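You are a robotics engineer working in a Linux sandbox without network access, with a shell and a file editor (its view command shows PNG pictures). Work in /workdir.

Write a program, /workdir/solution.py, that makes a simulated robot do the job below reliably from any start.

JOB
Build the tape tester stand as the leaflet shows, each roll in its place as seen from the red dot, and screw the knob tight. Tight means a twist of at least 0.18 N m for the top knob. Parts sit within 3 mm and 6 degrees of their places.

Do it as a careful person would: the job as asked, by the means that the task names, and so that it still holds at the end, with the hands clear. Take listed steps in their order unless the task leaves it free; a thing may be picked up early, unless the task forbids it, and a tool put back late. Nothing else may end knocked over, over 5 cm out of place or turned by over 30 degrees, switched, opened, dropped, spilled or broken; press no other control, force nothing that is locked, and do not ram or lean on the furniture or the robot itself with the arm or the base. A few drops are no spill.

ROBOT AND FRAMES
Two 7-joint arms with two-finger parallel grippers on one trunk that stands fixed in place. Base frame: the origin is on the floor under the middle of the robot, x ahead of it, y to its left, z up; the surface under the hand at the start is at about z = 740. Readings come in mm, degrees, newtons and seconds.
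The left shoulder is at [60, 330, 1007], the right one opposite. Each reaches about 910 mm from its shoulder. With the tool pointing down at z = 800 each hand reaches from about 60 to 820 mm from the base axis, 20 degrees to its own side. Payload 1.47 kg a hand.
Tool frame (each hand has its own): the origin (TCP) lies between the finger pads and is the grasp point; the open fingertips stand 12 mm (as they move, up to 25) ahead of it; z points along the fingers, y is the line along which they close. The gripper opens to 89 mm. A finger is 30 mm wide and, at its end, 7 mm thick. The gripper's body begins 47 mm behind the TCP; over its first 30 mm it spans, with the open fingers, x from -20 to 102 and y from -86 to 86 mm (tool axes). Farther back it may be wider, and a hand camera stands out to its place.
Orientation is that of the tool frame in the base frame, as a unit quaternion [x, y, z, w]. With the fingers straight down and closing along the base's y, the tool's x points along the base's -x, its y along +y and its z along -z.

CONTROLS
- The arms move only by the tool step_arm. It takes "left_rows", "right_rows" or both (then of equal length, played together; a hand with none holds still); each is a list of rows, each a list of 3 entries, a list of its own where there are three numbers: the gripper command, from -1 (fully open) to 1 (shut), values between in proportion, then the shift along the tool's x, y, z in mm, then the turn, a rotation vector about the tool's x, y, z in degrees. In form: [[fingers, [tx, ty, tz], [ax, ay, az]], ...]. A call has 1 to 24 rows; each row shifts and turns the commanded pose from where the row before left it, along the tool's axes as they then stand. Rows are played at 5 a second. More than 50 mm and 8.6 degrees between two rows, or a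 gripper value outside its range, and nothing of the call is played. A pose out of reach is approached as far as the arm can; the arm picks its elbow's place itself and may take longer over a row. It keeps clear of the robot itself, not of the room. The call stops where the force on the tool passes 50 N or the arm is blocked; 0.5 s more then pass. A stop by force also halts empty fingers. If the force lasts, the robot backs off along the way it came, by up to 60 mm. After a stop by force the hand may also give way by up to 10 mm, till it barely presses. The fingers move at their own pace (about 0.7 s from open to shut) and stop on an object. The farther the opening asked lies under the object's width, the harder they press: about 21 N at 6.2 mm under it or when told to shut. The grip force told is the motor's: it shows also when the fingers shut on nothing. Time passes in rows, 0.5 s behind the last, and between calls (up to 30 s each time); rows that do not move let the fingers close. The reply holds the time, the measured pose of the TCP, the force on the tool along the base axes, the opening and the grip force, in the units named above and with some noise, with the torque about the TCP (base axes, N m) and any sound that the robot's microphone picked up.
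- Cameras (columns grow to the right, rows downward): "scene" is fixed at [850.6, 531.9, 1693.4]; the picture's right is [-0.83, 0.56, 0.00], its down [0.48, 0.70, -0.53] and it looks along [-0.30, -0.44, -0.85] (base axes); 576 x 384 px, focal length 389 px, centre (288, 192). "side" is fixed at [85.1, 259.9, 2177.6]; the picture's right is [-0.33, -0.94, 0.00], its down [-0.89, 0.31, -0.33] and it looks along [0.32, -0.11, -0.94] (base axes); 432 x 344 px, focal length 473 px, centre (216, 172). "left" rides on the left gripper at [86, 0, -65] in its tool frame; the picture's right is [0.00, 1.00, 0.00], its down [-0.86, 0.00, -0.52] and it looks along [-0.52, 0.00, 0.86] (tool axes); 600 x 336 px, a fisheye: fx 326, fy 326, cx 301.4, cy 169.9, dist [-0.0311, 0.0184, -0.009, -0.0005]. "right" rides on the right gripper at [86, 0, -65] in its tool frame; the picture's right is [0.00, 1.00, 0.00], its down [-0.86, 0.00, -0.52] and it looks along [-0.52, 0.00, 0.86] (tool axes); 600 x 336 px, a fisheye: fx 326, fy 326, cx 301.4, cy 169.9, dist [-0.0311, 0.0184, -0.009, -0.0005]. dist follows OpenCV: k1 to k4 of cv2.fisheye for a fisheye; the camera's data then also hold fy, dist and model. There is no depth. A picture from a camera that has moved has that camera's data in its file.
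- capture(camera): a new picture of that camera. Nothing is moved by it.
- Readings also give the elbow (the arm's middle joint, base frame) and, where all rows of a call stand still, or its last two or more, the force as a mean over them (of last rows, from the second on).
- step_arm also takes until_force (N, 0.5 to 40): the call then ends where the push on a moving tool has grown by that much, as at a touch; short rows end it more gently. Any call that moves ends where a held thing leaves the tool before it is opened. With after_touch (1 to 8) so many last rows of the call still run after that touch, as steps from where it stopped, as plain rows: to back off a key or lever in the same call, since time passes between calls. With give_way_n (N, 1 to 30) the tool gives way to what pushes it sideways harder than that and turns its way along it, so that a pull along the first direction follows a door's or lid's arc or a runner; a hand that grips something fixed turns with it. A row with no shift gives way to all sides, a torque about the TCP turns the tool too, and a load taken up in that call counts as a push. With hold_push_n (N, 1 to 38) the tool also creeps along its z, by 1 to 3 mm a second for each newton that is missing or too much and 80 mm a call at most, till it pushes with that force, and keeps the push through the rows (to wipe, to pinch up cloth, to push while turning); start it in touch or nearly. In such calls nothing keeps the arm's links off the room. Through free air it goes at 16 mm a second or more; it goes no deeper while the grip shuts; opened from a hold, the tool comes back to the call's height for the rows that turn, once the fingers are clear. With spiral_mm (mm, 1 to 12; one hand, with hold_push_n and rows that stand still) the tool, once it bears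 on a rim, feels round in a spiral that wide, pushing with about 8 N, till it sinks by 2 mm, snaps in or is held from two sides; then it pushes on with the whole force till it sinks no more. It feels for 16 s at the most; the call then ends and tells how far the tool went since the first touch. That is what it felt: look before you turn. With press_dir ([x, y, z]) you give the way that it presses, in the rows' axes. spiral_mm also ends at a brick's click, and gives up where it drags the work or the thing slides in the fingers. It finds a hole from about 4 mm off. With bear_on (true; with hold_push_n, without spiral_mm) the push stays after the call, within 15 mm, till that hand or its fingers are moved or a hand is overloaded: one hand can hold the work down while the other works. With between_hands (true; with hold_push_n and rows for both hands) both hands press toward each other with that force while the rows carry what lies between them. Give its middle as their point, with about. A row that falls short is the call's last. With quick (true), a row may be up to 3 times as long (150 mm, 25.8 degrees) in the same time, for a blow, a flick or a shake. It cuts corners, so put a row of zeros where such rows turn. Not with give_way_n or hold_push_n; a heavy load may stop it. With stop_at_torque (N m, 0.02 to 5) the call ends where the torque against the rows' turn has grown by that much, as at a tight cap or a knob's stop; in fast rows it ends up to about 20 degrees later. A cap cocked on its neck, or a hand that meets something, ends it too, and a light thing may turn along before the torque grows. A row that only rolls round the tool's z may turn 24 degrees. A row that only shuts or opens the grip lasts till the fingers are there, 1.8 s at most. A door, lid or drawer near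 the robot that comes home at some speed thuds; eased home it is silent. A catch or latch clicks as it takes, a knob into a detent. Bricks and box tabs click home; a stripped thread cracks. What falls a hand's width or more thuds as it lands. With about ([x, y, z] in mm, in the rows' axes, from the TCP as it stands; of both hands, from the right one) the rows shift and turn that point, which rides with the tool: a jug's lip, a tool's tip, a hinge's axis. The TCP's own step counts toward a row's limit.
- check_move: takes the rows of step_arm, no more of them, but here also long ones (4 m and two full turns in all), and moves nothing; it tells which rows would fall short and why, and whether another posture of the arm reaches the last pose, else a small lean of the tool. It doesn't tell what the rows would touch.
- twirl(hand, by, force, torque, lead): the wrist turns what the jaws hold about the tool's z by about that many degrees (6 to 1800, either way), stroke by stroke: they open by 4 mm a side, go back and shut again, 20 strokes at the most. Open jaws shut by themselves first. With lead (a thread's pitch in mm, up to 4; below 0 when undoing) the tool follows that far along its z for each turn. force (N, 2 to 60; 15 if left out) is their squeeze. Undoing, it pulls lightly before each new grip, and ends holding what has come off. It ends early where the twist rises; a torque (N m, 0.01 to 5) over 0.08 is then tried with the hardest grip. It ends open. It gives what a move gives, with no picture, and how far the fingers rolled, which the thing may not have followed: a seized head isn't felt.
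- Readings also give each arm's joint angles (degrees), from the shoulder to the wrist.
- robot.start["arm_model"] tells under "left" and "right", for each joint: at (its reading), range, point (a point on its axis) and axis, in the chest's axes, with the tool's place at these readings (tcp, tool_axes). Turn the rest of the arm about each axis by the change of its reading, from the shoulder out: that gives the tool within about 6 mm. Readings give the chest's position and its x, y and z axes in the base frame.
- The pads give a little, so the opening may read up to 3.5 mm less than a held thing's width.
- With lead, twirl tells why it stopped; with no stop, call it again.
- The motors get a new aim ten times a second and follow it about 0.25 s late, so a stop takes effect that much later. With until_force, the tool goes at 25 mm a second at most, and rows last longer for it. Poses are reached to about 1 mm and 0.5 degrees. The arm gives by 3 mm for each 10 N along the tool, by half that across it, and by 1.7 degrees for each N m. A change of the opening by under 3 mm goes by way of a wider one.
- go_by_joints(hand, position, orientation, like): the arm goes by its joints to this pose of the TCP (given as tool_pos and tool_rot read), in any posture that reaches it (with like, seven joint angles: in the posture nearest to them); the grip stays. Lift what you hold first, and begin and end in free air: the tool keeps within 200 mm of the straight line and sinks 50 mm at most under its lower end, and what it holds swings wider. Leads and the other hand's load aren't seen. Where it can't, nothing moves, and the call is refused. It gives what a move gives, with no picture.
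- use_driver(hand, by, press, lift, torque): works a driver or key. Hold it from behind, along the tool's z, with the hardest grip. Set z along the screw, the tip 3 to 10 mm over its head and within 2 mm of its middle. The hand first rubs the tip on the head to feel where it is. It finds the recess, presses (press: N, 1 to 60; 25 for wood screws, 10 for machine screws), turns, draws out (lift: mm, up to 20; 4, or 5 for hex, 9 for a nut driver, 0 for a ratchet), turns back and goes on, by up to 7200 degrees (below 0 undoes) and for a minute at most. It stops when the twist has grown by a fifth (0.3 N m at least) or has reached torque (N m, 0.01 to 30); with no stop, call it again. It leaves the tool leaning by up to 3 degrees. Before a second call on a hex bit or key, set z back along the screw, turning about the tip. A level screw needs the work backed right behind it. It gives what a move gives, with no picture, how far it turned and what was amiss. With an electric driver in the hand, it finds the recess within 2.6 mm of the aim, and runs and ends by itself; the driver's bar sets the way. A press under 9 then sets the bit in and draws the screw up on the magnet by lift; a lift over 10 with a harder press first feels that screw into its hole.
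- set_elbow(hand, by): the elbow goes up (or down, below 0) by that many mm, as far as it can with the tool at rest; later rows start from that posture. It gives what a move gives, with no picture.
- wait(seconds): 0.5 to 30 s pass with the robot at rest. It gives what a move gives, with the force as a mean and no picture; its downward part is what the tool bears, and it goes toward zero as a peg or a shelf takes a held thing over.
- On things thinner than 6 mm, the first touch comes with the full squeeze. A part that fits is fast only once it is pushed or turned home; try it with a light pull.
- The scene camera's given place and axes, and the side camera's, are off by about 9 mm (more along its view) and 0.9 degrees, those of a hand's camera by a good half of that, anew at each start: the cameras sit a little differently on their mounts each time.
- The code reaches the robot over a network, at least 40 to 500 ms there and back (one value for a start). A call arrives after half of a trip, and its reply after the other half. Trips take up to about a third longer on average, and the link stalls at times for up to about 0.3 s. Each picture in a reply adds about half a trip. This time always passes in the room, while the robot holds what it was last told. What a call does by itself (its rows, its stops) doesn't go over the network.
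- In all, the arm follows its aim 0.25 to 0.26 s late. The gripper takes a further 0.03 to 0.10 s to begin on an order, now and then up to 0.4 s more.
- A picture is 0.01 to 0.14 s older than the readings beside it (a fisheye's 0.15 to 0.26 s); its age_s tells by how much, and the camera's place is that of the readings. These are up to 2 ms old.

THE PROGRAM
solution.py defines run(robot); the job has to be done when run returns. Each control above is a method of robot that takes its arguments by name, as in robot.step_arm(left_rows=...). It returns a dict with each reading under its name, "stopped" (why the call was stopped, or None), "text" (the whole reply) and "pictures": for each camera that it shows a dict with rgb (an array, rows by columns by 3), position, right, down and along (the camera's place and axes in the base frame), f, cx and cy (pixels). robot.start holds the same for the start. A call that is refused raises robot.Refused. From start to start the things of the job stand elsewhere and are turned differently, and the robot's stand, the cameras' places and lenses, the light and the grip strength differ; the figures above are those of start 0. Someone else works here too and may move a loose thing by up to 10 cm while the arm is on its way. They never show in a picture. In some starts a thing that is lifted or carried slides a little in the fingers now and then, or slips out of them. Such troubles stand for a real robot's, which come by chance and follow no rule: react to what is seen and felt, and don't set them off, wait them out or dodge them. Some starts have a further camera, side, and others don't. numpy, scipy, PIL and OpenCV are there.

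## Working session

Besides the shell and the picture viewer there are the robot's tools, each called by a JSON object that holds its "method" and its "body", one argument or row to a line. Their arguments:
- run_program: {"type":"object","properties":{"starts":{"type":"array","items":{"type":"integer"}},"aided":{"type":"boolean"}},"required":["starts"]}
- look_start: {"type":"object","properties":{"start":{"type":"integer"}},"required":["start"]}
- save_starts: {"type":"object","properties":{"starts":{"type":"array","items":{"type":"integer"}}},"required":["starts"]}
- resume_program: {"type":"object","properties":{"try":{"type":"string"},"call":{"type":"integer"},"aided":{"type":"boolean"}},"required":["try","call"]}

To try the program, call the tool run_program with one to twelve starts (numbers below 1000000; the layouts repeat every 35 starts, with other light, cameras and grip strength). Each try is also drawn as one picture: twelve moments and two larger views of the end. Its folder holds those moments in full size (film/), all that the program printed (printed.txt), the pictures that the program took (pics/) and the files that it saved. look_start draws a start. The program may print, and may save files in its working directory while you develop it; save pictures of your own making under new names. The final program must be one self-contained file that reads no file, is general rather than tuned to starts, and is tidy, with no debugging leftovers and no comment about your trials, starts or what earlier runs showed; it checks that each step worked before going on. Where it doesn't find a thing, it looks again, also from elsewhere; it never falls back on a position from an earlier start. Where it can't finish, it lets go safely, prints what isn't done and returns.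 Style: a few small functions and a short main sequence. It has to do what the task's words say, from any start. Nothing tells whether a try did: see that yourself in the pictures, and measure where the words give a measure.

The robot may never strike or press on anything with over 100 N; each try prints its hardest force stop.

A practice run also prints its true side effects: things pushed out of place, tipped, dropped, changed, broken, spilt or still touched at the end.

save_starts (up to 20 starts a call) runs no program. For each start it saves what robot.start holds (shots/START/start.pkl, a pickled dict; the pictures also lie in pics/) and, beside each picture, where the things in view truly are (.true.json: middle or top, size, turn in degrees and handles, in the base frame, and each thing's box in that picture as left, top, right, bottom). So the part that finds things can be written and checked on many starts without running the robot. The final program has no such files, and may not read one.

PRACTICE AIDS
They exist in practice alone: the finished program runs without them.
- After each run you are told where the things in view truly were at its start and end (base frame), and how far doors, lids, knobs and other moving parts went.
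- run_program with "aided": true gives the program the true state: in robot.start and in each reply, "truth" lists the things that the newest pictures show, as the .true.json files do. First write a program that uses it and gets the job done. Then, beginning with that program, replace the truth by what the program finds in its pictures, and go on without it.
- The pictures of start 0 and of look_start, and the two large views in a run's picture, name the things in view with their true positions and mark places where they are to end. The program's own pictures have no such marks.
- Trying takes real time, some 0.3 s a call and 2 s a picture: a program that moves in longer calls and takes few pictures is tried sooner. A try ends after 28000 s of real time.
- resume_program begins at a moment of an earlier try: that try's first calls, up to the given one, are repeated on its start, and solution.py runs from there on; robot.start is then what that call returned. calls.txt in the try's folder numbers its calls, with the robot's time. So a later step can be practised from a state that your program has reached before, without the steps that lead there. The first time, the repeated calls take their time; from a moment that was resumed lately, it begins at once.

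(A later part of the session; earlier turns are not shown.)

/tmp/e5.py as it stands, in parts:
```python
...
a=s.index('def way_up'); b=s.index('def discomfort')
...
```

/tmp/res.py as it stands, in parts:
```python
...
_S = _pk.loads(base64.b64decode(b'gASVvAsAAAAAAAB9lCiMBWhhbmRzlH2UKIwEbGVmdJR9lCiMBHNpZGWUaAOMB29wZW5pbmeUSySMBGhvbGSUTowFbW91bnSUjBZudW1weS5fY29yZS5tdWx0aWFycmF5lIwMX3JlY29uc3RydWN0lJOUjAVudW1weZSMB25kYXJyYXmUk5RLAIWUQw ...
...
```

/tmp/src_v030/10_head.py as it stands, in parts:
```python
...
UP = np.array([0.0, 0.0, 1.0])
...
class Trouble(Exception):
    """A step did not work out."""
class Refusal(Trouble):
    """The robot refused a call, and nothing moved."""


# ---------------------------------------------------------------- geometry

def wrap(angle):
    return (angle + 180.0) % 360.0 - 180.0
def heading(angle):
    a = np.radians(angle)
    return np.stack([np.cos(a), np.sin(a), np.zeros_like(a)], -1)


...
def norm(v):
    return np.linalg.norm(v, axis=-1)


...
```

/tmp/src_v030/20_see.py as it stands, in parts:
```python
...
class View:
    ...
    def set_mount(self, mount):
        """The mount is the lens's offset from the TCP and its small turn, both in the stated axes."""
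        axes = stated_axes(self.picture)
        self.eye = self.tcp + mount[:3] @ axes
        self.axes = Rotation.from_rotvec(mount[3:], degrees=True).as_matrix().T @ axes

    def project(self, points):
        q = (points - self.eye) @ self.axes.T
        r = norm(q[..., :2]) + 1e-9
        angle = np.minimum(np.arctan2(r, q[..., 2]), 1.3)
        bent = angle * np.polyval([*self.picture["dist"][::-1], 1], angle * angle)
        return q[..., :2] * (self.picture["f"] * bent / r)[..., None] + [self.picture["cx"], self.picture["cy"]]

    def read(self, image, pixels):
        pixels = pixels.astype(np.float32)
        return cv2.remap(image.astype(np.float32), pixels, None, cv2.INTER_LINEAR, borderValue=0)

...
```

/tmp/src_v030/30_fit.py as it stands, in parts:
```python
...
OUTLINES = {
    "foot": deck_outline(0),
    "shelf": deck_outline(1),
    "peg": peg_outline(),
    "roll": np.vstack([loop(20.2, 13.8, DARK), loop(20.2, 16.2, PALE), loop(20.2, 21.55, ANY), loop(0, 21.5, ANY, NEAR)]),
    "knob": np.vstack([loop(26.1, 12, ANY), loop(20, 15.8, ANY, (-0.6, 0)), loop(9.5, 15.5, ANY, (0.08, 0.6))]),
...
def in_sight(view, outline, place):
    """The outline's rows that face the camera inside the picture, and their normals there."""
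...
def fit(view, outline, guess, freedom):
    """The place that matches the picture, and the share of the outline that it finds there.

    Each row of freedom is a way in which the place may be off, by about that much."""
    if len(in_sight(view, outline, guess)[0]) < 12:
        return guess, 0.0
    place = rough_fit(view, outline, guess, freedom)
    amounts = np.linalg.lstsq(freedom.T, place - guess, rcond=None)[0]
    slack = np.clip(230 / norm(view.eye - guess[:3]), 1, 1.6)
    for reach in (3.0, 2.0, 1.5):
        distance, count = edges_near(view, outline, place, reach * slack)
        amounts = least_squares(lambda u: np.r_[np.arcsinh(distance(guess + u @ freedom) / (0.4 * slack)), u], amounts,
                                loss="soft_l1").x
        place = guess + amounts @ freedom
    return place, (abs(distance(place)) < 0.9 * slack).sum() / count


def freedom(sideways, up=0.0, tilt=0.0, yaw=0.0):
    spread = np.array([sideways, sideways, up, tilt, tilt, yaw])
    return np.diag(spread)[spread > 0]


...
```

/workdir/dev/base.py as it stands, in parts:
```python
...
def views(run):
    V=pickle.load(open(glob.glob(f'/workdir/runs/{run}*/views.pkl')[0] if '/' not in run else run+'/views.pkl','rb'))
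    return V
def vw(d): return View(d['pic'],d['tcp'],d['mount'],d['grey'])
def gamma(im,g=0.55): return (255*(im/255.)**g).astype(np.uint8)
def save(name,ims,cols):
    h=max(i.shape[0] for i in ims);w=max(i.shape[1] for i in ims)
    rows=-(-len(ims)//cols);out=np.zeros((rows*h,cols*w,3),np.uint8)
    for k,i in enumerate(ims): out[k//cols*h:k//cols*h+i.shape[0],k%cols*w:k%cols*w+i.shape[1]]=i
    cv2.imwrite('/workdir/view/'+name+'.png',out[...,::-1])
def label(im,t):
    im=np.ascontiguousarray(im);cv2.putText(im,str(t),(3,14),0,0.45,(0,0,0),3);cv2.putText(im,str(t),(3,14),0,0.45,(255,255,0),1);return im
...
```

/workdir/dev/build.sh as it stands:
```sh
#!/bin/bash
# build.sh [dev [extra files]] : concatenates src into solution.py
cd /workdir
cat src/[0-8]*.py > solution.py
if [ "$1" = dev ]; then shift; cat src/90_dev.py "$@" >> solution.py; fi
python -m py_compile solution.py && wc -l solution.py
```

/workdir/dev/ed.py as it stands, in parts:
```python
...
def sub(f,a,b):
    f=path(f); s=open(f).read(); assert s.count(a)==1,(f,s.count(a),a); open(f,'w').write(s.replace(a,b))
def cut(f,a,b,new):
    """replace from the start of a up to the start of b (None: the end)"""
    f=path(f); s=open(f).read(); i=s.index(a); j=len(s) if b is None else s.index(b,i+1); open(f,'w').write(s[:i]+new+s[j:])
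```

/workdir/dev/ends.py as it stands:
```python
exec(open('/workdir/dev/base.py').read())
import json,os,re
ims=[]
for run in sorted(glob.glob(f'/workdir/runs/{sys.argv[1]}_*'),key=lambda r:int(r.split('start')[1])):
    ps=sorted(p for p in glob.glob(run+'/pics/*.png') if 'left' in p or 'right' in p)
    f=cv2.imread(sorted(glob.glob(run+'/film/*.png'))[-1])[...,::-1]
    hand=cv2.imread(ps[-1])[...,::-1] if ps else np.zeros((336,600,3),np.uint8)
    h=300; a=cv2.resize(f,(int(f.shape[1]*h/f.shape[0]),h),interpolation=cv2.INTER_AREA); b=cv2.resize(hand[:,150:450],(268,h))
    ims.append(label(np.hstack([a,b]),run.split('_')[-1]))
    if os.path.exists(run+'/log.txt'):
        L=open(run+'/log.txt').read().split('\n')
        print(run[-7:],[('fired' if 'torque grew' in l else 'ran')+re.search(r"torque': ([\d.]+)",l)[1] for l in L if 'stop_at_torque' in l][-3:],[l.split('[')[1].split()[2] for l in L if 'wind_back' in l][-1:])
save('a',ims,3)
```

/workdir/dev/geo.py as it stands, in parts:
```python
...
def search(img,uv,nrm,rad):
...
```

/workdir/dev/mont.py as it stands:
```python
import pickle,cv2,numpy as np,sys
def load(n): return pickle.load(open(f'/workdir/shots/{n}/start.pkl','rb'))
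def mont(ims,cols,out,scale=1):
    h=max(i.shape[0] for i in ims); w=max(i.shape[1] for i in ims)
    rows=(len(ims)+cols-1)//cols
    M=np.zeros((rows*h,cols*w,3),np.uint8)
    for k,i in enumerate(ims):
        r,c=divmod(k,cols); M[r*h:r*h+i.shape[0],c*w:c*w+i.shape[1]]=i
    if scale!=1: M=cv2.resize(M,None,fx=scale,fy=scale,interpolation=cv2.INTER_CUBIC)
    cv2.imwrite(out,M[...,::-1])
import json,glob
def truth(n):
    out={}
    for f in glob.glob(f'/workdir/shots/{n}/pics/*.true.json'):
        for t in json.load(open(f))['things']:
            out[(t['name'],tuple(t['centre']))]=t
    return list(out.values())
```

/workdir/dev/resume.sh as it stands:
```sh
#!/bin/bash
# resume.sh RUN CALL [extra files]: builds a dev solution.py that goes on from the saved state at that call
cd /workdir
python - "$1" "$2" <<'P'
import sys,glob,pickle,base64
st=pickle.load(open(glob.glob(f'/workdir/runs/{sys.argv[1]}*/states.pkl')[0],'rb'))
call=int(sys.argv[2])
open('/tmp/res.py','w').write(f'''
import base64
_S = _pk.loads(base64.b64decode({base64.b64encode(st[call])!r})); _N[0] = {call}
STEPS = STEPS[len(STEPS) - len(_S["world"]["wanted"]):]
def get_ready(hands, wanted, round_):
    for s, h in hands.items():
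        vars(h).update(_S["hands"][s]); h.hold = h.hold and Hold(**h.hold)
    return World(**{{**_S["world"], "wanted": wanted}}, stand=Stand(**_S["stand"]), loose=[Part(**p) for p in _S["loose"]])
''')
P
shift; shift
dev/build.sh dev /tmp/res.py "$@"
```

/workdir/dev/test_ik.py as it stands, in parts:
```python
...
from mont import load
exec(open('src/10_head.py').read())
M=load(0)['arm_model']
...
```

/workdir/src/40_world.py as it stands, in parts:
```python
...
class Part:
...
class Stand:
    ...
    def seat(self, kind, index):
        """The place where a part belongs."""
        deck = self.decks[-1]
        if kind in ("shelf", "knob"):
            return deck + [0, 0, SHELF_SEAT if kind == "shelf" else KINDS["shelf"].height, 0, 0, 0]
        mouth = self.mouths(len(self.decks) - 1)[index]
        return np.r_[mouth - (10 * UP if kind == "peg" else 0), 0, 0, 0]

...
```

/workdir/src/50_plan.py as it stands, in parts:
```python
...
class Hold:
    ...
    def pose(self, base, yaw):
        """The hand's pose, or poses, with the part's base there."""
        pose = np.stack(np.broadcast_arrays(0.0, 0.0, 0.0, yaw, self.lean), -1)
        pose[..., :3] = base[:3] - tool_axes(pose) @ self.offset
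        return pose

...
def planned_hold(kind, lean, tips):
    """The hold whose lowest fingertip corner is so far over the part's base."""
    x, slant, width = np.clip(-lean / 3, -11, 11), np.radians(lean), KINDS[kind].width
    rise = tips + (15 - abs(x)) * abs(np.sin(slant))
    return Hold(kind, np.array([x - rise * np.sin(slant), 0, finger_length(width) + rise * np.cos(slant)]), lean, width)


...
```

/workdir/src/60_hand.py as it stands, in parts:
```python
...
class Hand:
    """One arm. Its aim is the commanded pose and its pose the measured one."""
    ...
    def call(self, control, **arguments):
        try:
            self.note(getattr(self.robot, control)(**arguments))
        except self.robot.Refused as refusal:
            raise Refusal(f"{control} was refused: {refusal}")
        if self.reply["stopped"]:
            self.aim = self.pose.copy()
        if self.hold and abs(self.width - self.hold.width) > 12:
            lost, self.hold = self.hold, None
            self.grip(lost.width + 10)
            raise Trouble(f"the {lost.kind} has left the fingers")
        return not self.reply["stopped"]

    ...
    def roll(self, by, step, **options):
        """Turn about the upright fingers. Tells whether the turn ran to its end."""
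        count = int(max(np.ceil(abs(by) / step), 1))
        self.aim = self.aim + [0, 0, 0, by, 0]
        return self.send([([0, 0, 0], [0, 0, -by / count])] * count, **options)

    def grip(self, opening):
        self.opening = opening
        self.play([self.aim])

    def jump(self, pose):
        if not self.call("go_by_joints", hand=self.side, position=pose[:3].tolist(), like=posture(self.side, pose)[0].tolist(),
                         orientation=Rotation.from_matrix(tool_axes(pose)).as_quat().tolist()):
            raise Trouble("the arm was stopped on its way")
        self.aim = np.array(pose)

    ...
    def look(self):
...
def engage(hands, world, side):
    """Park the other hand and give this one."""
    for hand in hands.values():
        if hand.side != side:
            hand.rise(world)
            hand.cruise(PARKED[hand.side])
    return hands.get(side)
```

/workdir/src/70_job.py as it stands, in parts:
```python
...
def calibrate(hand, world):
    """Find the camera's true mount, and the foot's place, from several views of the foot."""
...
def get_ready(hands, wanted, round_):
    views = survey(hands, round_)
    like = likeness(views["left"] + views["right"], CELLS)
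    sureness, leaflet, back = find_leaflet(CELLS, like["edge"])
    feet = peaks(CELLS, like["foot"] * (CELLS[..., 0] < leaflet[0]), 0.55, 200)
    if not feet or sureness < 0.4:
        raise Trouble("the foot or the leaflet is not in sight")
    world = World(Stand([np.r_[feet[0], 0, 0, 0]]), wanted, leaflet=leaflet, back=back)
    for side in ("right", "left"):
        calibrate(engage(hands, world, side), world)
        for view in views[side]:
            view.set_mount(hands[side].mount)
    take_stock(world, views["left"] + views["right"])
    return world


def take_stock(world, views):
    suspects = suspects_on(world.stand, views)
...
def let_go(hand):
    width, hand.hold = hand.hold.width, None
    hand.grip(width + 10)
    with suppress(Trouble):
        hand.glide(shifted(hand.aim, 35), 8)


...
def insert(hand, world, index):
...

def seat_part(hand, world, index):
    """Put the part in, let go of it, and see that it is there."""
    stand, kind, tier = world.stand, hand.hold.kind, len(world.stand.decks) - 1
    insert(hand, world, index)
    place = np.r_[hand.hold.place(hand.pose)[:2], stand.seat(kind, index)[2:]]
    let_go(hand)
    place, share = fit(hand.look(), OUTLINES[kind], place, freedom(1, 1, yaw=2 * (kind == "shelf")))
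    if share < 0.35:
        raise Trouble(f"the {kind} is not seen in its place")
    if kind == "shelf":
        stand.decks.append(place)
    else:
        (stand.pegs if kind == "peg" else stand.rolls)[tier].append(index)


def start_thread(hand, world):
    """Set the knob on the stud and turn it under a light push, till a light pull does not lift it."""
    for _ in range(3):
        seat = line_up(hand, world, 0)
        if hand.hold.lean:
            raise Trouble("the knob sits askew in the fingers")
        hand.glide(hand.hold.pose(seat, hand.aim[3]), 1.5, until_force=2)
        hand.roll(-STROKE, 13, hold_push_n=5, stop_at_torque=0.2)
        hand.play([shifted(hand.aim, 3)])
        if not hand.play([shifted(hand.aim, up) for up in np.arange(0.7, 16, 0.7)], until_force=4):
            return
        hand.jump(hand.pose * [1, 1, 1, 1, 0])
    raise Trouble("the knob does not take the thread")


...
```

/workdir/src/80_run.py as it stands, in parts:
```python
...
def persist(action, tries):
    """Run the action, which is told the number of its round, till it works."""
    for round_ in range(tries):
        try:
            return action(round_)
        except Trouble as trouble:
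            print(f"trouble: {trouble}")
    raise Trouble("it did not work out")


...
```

View /workdir/view/a.png

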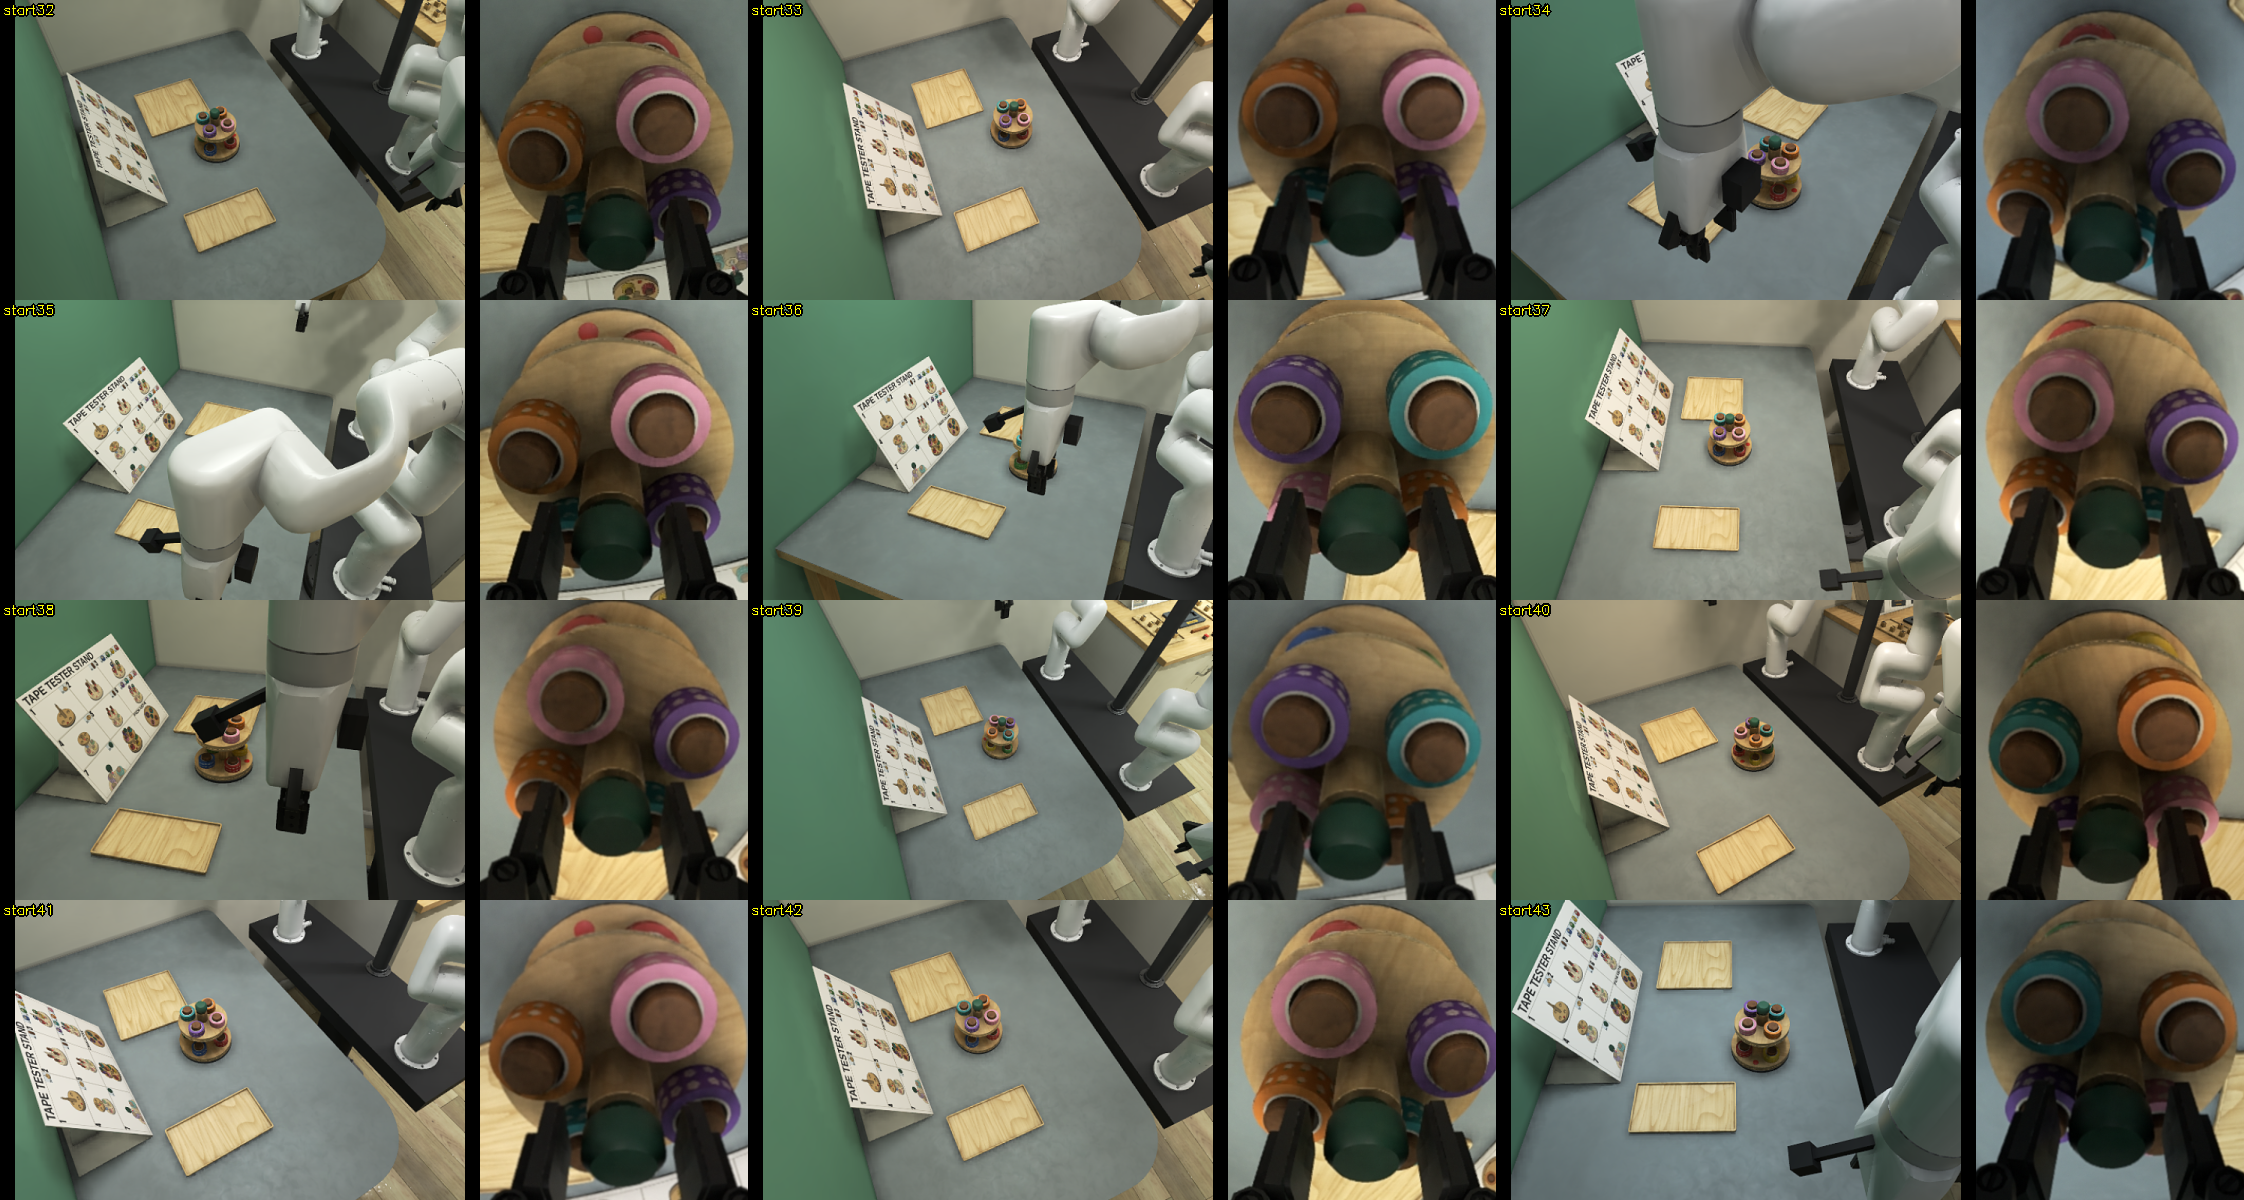

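```bash
cd /workdir; for d in runs/030* runs/028* runs/020*; do grep "stop_at_torque" $d/log.txt | tail -1 | grep -v "torque grew" | sed "s/{.hold_push_n.: //; s/.stop_at_torque.: //; s|^|$(basename $d) |; s/ at \[.*\] e / e /" | cut -c1-150; done; grep -n "stop_at_torque" runs/030_start43/log.txt | tail -4 | cut -c1-250; tail -22 runs/030_start43/calls.txt | cut -c1-110
```

```text
030_start33 #642 1304.7 r step 7.327999999999999, 0.32} e [ 1.5 -0.3 -2.3] w 31.6/23.1 F [0.7, -2.6, 7.1] T [-0.1, -0.02, 0.27]  
030_start35 #663 1312.8 r step 7.872000000000001, 0.32} e [ 2.  -0.1 -2.9] w 31.6/24.0 F [0.3, -1.4, 5.9] T [-0.07, 0.01, 0.22]  
030_start36 #656 1107.8 l step 8.064, 0.32} e [ 0.2 -1.8 -3.2] w 31.6/24.8 F [-2.8, -1.9, 4.4] T [-0.05, 0.1, 0.05]  
030_start39 #802 1497.3 r step 8.927999999999999, 0.32} e [ 1.6 -0.2 -3.5] w 31.4/28.2 F [-2.6, -4.3, 10.3] T [-0.04, 0.08, 0.21]  
030_start41 #705 1242.0 r step 6.944, 0.32} e [ 1.1 -1.2 -3.1] w 31.7/21.9 F [-0.7, -4.0, 5.8] T [-0.1, 0.0, 0.23]  
030_start43 #668 1245.0 r step 6.272, 0.32} e [ 1.3 -0.3 -2.2] w 31.7/19.7 F [-0.3, -3.5, 6.0] T [0.04, -0.06, 0.26]  
028_start19 #762 1334.1 l step 8.896, 0.32} e [ 0.5 -2.1 -3.3] w 31.6/27.8 F [-0.8, 1.4, 8.7] T [0.03, 0.1, 0.16]  
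020_start10 #691 1208.2 r step 9.056000000000001, 0.32} e [ 1.7  0.5 -2.5] w 30.9/28.0 F [-2.7, -0.7, 8.3] T [0.02, -0.06, 0.18]  
020_start11 #593 1040.9 r step 8.672, 0.32} e [ 1.3  1.2 -2.7] w 31.5/27.6 F [-1.8, 0.7, 7.9] T [-0.01, 0.0, 0.14]  
020_start13 #783 1556.8 r step 8.096, 0.32} e [ 0.7  0.4 -3.6] w 31.6/25.2 F [0.0, 0.5, 7.3] T [-0.03, -0.01, 0.03]  
020_start15 #707 1579.4 r step 8.864, 0.32} e [ 1.8  0.4 -2.8] w 31.2/28.1 F [0.3, 1.4, 6.7] T [0.01, 0.03, 0.08]  
020_start16 #709 1268.3 r step 8.032, 0.32} e [ 1.7  0.5 -2.9] w 31.2/24.6 F [-0.4, -0.4, 6.3] T [0.0, 0.0, 0.24]  
020_start17 #667 1151.3 l step 9.024, 0.32} e [ 0.8 -1.2 -3.4] w 31.6/27.0 F [-0.7, -0.1, 7.4] T [-0.07, 0.07, 0.16]  
020_start7 #795 1370.6 r step 8.96, 0.32} e [ 1.5  1.  -2.6] w 31.6/27.8 F [0.1, 0.2, 6.8] T [-0.01, 0.03, 0.16]  
758:#647 1211.5 r step {'hold_push_n': 3.98, 'stop_at_torque': 0.15} at [ 440.4  117.1  915.7 -100.1   -0.2] e [ 0.1  0.1 -1.5] w 31.6/20.1 F [-1.1, -0.6, 4.1] T [-0.02, 0.04, 0.03]  
765:#654 1222.9 r step {'hold_push_n': 3.94, 'stop_at_torque': 0.15} at [441.3 117.9 917.  100.3   0.3] e [1.3 1.1 0.5] w 31.3/19.4 F [-0.4, -0.5, 0.1] T [-0.03, 0.06, -0.15] stopped in row 8 (right hand): the torque grew by the amount asked; the com
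772:#661 1234.5 r step {'hold_push_n': 6.432, 'stop_at_torque': 0.24} at [ 444.   116.9  914.9 -177.7   -0.1] e [ 2.5 -1.1 -0.9] w 31.4/19.9 F [0.3, -1.1, 0.5] T [-0.07, -0.03, -0.14] stopped in row 10 (right hand): the torque grew by the amount aske
779:#668 1245.0 r step {'hold_push_n': 6.272, 'stop_at_torque': 0.32} at [440.8 116.6 914.  176.    0. ] e [ 1.3 -0.3 -2.2] w 31.7/19.7 F [-0.3, -3.5, 6.0] T [0.04, -0.06, 0.26]  
656 1225.2 s wait
657 1225.4 s capture
658 1227.0 s go_by_joints
659 1228.8 s step_arm
660 1230.4 s step_arm
661 1234.5 s step_arm
662 1235.6 s step_arm
663 1236.8 s wait
664 1237.0 s capture
665 1238.3 s go_by_joints
666 1239.2 s step_arm
667 1240.3 s step_arm
668 1245.0 s step_arm
669 1246.6 s step_arm
670 1247.8 s wait
671 1247.9 s capture
672 1249.0 s go_by_joints
673 1250.1 s step_arm
674 1251.7 s step_arm
675 1253.6 s go_by_joints
676 1255.5 s go_by_joints
677 1257.4 s go_by_joints
```

```bash
cd /workdir; python - <<'E'
import glob,re,collections
C=collections.Counter(); rows=collections.defaultdict(list)
for f in sorted(glob.glob('runs/0[23][0-9]*/log.txt')):
    L=[l for l in open(f) if 'stop_at_torque' in l]
    seq=[(re.search(r"torque': ([\d.]+)",l)[1],'F' if 'torque grew' in l else 'r') for l in L]
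    for l,s in zip(L,seq):
        C[s]+=1
        if s[1]=='F': rows[s[0]].append(int(re.search(r'row (\d+)',l)[1]))
    if ('0.24','r') in seq: print(f,''.join(a[-2:]+b+' ' for a,b in seq))
print(C); print({k:sorted(v) for k,v in rows.items()})
E
```

```text
Counter({('0.15', 'r'): 235, ('0.2', 'r'): 39, ('0.15', 'F'): 39, ('0.24', 'F'): 39, ('0.32', 'F'): 23, ('0.32', 'r'): 16})
{'0.15': [6, 6, 6, 6, 6, 6, 6, 6, 6, 6, 6, 6, 6, 6, 6, 6, 6, 6, 7, 7, 7, 7, 7, 7, 7, 7, 7, 7, 7, 7, 7, 7, 8, 8, 8, 8, 8, 9, 19], '0.24': [2, 3, 3, 4, 4, 5, 5, 5, 5, 5, 6, 6, 6, 6, 6, 7, 7, 7, 7, 8, 8, 8, 9, 9, 9, 9, 9, 10, 10, 10, 10, 10, 11, 11, 11, 11, 12, 12, 13], '0.32': [3, 5, 5, 6, 7, 8, 9, 9, 9, 9, 9, 9, 10, 10, 11, 11, 11, 11, 11, 12, 12, 12, 12]}
```

```bash
cd /workdir; tail -14 runs/030_start36/log.txt | cut -c1-170; tail -12 runs/030_start36/calls.txt; python -c "
import pickle;print(sorted(pickle.load(open('runs/030_start36/states.pkl','rb')))[-1])"
```

```text
#653 1101.1 l go_b  at [504.7 100.4 916.7 116.   -0.1] e [0. 0. 0.] w 43.9/0.0 F [0.2, -0.1, -0.6]  
#654 1101.9 l step  at [504.6 100.2 916.7 122.8  -0.1] e [-0.2 -0.5  0.4] w 43.9/0.0 F [0.2, 0.0, 0.0]  
#655 1102.9 l step  at [504.9 100.2 916.9 122.6  -0.2] e [ 0.1 -0.5  0.6] w 31.6/25.2 F [1.4, -2.9, -0.5]  
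#656 1107.8 l step {'hold_push_n': 8.064, 'stop_at_torque': 0.32} at [505.   98.9 913.1  98.8   0.2] e [ 0.2 -1.8 -3.2] w 31.6/24.8 F [-2.8, -1.9, 4.4] T [-0.05, 0.1, 0.0
#657 1109.2 l step  at [504.9  99.  913.   98.8   0.2] e [ 0.1 -1.7 -3.3] w 43.6/0.1 F [-0.1, -0.1, 0.1]  
#658 1110.3 l wait  at [504.9  98.9 913.1  98.8  -0. ] e [ 0.1 -1.8 -3.2] w 43.6/0.0 F [-1.2, 0.4, -0.5]  
   fit v119 wind_back [ 504.9  100.5  885.8    0.     0.  -157.1] d [ 0.1  -0.22  0.09  0.    0.    0.  ] q 0.80
#660 1111.3 l go_b  at [505.2 100.9 916.4  98.8   0.2] e [0. 0. 0.] w 43.6/0.0 F [-0.1, 0.0, 0.6]  
#661 1112.2 l step  at [505.5 101.2 916.8 122.9  -0. ] e [0.6 0.7 0.4] w 43.6/0.1 F [-1.4, 0.4, -0.1]  
#662 1113.7 l step  at [504.4 100.9 985.3 122.7   0.1] e [-0.5  0.4  0.3] w 43.6/0.1 F [0.0, -1.0, -0.4]  
#663 1115.7 l go_b  at [ 453.3  267.2 1023.    76.7   -0.1] e [-0.  0.  0.] w 43.6/0.1 F [0.4, 1.0, 0.7]  
#664 1117.7 l go_b  at [ 401.4  433.7 1061.4   38.3    0.3] e [-0.  0.  0.] w 43.6/0.2 F [-0.4, -0.4, 0.2]  
#665 1119.7 l go_b  at [ 350.4  600.5 1100.1   -0.2    0.3] e [-0.  0.  0.] w 43.6/0.1 F [-1.2, 0.1, -0.3]  
END real 1420 cpu 79
654 1101.9 s step_arm
655 1102.9 s step_arm
656 1107.8 s step_arm
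657 1109.2 s step_arm
658 1110.3 s wait
659 1110.3 s capture
660 1111.3 s go_by_joints
661 1112.2 s step_arm
662 1113.7 s step_arm
663 1115.7 s go_by_joints
664 1117.7 s go_by_joints
665 1119.7 s go_by_joints
563
```

```bash
cd /workdir; cat > dev/x_probe.py <<'E'

# dev: how much undoing twist does the tightened knob hold?
def _probe(robot):
    hand = Hand(robot, "left"); hand.opening = 44
    hand.mount, hand.grey = _S["hands"]["left"]["mount"], _S["hands"]["left"]["grey"]
    knob = Part("knob", np.array([504.9, 100.5, 885.8, 0, 0, 0]), "knob")
    for torque in (0.12, 0.15, 0.18, 0.21, 0.24, 0.27, 0.30, 0.15, 0.10, 0.06):
        hand.jump(planned_hold("knob", 0.0, 6).pose(knob.place, 60.0))
        hand.grip(0)
        ran = hand.roll(24, 1.0, hold_push_n=7, stop_at_torque=torque)
        print(torque, "ran through" if ran else "held", round(hand.pose[3] - 60, 1), hand.reply["left_torque"][2])
        hand.grip(44)
_run = _probe
E
dev/resume.sh 030_start36 563 dev/x_probe.py
```

```text
1504 solution.py
```

{"method": "resume_program", "body": {
  "try": "030_start36",
  "call": 661
}}

```text
start 36: the program ran to its end; ended at 1198 s after 40 calls; force stops 0; side effects: none; picture: runs/031_start36/film.png
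truly, at the start (base frame, mm): tester stand foot middle [504.0, 101.0, 817.0], turned 10.0 degrees; wooden peg middle [395.0, 281.0, 759.0], turned 174.0 degrees; red tester roll middle [346.0, -186.0, 750.0], turned 29.0 degrees; wooden peg middle [661.0, 432.0, 763.0], turned -124.0 degrees; yellow tester roll middle [759.0, 99.0, 750.0], turned 108.0 degrees; wooden peg middle [592.0, 311.0, 759.0], turned 43.0 degrees; green tester roll middle [555.0, 237.0, 750.0], turned -157.0 degrees; wooden peg middle [891.0, 440.0, 759.0], turned -72.0 degrees; blue tester roll middle [839.0, -145.0, 750.0], turned -59.0 degrees; round shelf middle [695.0, 229.0, 765.0], turned -91.0 degrees; wooden peg middle [459.0, 379.0, 759.0], turned -172.0 degrees; pink tester roll middle [624.0, -52.0, 754.0], turned -16.0 degrees; wooden peg middle [595.0, 543.0, 759.0], turned 20.0 degrees; orange tester roll middle [533.0, -304.0, 750.0], turned -110.0 degrees; wooden peg middle [696.0, 120.0, 759.0], turned 98.0 degrees; teal tester roll middle [560.0, -61.0, 754.0], turned -90.0 degrees
truly, at the end (base frame, mm): tester stand foot middle [506.0, 100.0, 817.0], turned 10.0 degrees; wooden peg middle [476.0, 58.0, 773.0], turned -106.0 degrees; red tester roll middle [476.0, 58.0, 774.0], turned 40.0 degrees; wooden peg middle [535.0, 141.0, 773.0], turned 95.0 degrees; yellow tester roll middle [547.0, 72.0, 774.0], turned -113.0 degrees; wooden peg middle [470.0, 125.0, 858.0], turned -16.0 degrees; green tester roll middle [535.0, 140.0, 774.0], turned 173.0 degrees; wooden peg middle [481.0, 64.0, 858.0], turned -10.0 degrees; blue tester roll middle [465.0, 130.0, 774.0], turned -69.0 degrees; round shelf middle [506.0, 100.0, 859.0], turned -170.0 degrees; wooden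 peg middle [542.0, 75.0, 858.0], turned 108.0 degrees; pink tester roll middle [482.0, 65.0, 859.0], turned -46.0 degrees; wooden peg middle [464.0, 129.0, 773.0], turned -40.0 degrees; orange tester roll middle [543.0, 76.0, 859.0], turned -81.0 degrees; wooden peg middle [547.0, 71.0, 773.0], turned -122.0 degrees; teal tester roll middle [532.0, 137.0, 859.0], turned -179.0 degrees
0.12 held 0.3 0.21
0.15 held 9.9 0.08
0.18 held 10.8 0.01
0.21 held 12.3 0.0
0.24 ran through 23.7 -0.07
0.27 ran through 24.0 -0.04
0.3 ran through 23.8 -0.02
0.15 ran through 23.8 -0.06
0.1 ran through 23.6 -0.03
0.06 ran through 24.0 0.0
```

```bash
cd /workdir; cat > /tmp/g.py <<'E'
exec(open('/workdir/dev/base.py').read())
ims=[]
for run in ['028_start3','030_start35','030_start38','030_start39','030_start42','030_start43']:
    V=views(run); S=pickle.loads(min(pickle.load(open(f'/workdir/runs/{run}/states.pkl','rb')).items())[1])['world']
    lf,back=S['leaflet'],S['back']; sl=np.radians(60)
    u,v=np.meshgrid(np.arange(210,-210,-0.7),np.arange(300,0,-0.7))
    P=lf+u[...,None]*heading(back+90)+v[...,None]*(np.cos(sl)*heading(back)+np.sin(sl)*UP)
    def merit(d):
        w=vw(d); px=w.project(P[::40,::40]); return ((px>0)&(px<[600,336])).all(-1).mean()-norm(w.eye-P[200,300])/1500
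    w=vw(max(V,key=merit)); ims.append(label(gamma(w.read(w.picture['rgb'],w.project(P)).astype(np.uint8),0.8),run))
save('a',ims,3)
E
python /tmp/g.py
```

```text
(no output)
```

View /workdir/view/a.png

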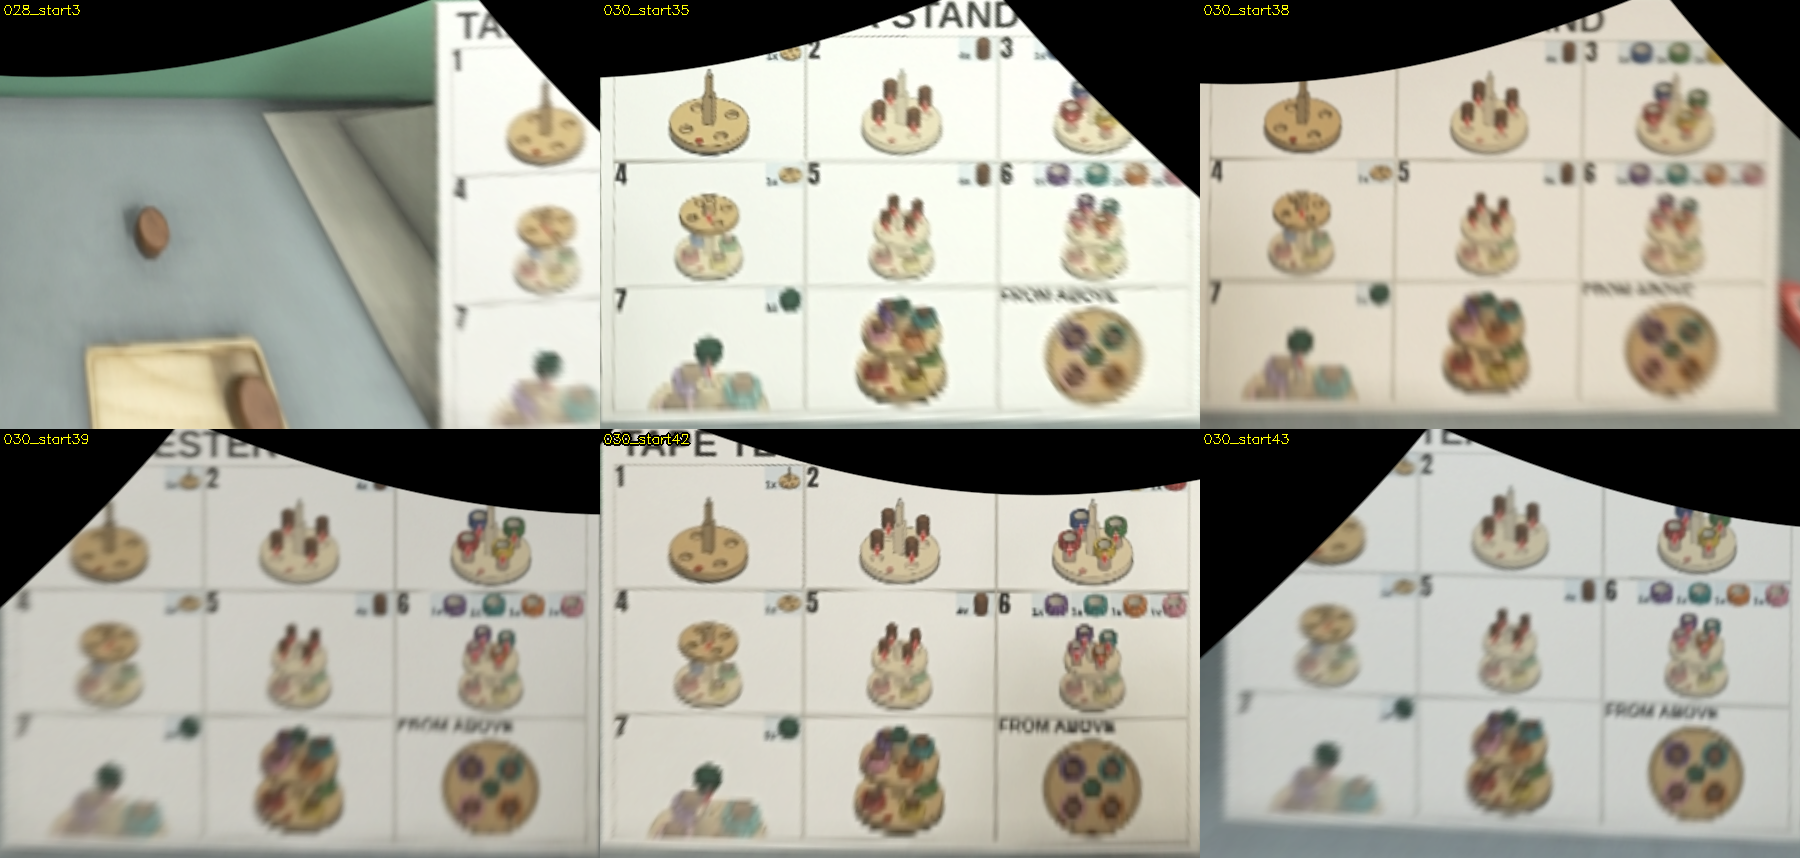

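View /workdir/runs/030_start39/film.png

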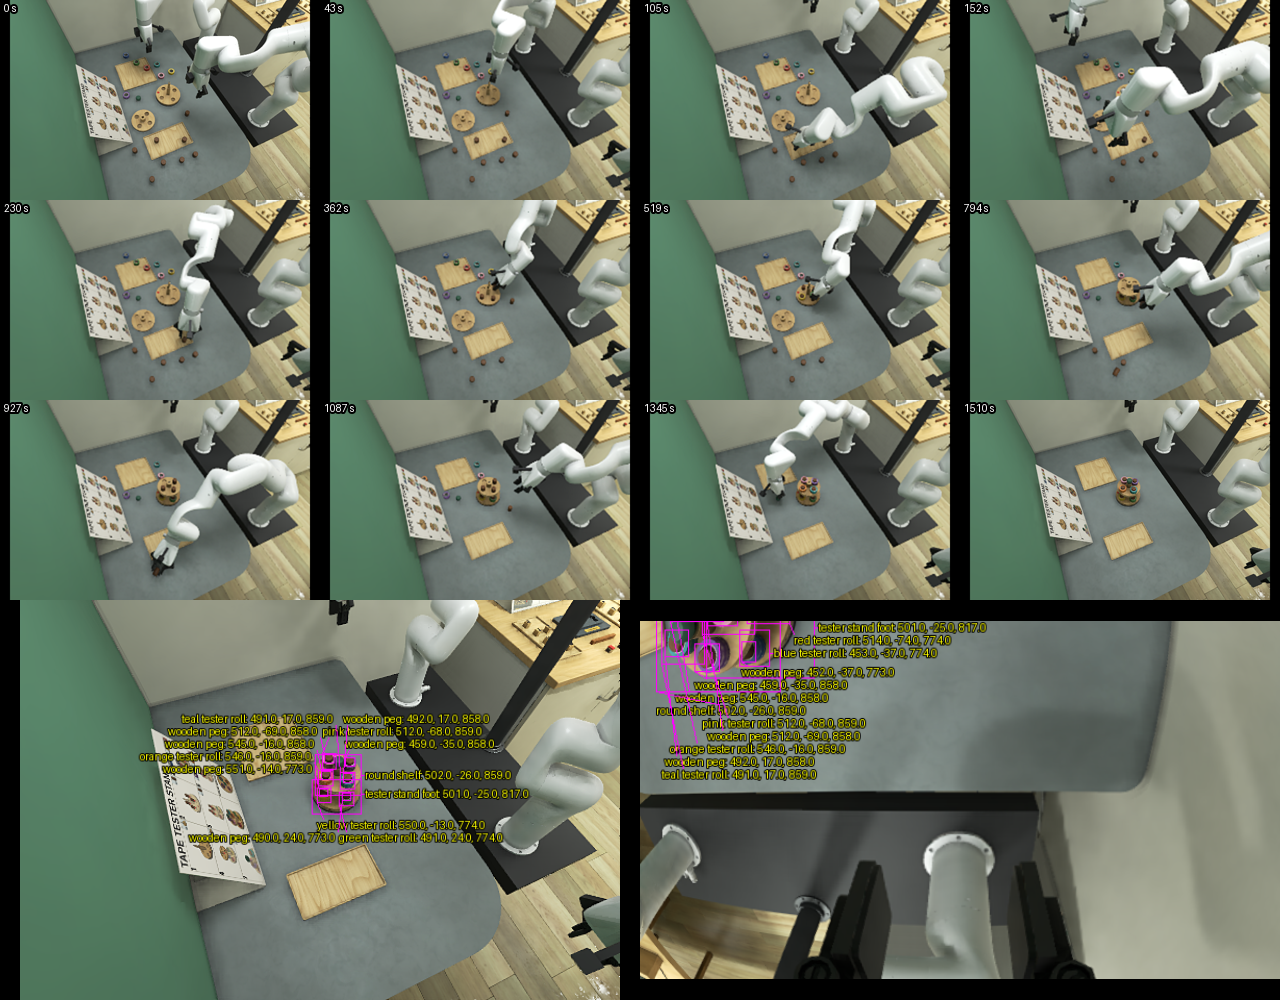

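```bash
cd /workdir; python - <<'E'
import glob,re,collections,numpy as np
Q=collections.defaultdict(list)
for f in glob.glob('runs/030*/log.txt')+glob.glob('runs/028*/log.txt'):
    for l in open(f):
        if l.startswith('STEP'): k=l.split()[1]; k=k if k in('peg','shelf') else 'roll'
        if ' seat_part ' in l: Q[k].append(float(l.split()[-1]))
for k,v in Q.items(): print(k,len(v),np.percentile(v,[0,5,25,50,95]).round(2))
exec(open('dev/ed.py').read())
sub('10_head.py','''    """The robot refused a call, and nothing moved."""
''','''    """The robot refused a call, and nothing moved."""


class Slip(Trouble):
    """A part has left the fingers."""
''')
sub('60_hand.py','raise Trouble(f"the {lost.kind} has left','raise Slip(f"the {lost.kind} has left')
cut('70_job.py','def seat_part','def start_thread','''def seat_part(hand, world, index):
    """Put the part in, let go of it, and see that it is there. One that slips over its seat may have dropped in."""
    stand, kind, tier = world.stand, hand.hold.kind, len(world.stand.decks) - 1
    try:
        insert(hand, world, index)
        guess, least = np.r_[hand.hold.place(hand.pose)[:2], stand.seat(kind, index)[2:]], 0.35
        let_go(hand)
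    except Slip:
        guess, least = stand.seat(kind, index), 0.55
        if norm((hand.pose - guess[:5])[:2]) > 55:
            raise
    place, share = fit(hand.look(), OUTLINES[kind], guess, freedom(1, 1, yaw=2 * (kind == "shelf")))
    if share < least or norm((place - guess)[:3]) > 4:
        raise Trouble(f"the {kind} is not seen in its place")
    if kind == "shelf":
        stand.decks.append(place)
    else:
        (stand.pegs if kind == "peg" else stand.rolls)[tier].append(index)


''')
sub('70_job.py','''    for side in ("right", "left"):
        calibrate(engage(hands, world, side), world)
        for view in views[side]:
            view.set_mount(hands[side].mount)
''','''    try:
        for side in ("right", "left"):
            calibrate(engage(hands, world, side), world)
            for view in views[side]:
                view.set_mount(hands[side].mount)
    except Trouble:
        engage(hands, world, None)
        raise
''')
sub('30_fit.py','''    for reach in (3.0, 2.0, 1.5):
''','''    for reach in (3.0, 2.0, 1.5):
        if len(in_sight(view, outline, place)[0]) < 12:
            return guess, 0.0
''')
sub('80_run.py','print(f"trouble: {trouble}")','print(f"Setback: {trouble}.")')
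D=collections.defaultdict(list)
for f in glob.glob('runs/030*/log.txt')+glob.glob('runs/028*/log.txt')+glob.glob('runs/02[01]*/log.txt'):
    for l in open(f):
        if l.startswith('STEP'): k=l.split()[1]; k=k if k in('peg','shelf') else 'roll'
        if ' seat_part ' in l: D[k].append(np.linalg.norm(np.array(l.split('d [')[1].split(']')[0].split(),float)[:3]))
for k,v in D.items(): print(k,len(v),np.percentile(v,[50,95,99,100]).round(2))
E
grep "^STEP" runs/030_start36/log.txt | sed -n '8,10p;14,16p'
```

```text
peg 184 [0.43 0.7  0.89 1.   1.  ]
roll 184 [0.54 0.63 0.74 0.79 0.88]
shelf 23 [0.67 0.73 0.76 0.78 0.82]
peg 354 [1.13 2.77 3.9  4.37]
roll 336 [0.49 0.95 1.25 1.38]
shelf 44 [0.57 1.09 1.28 1.37]
STEP red 3 round 0 call 255
STEP shelf 0 round 0 call 282
STEP peg 0 round 0 call 310
STEP peg 3 round 0 call 424
STEP orange 0 round 0 call 452
STEP teal 1 round 0 call 481
```

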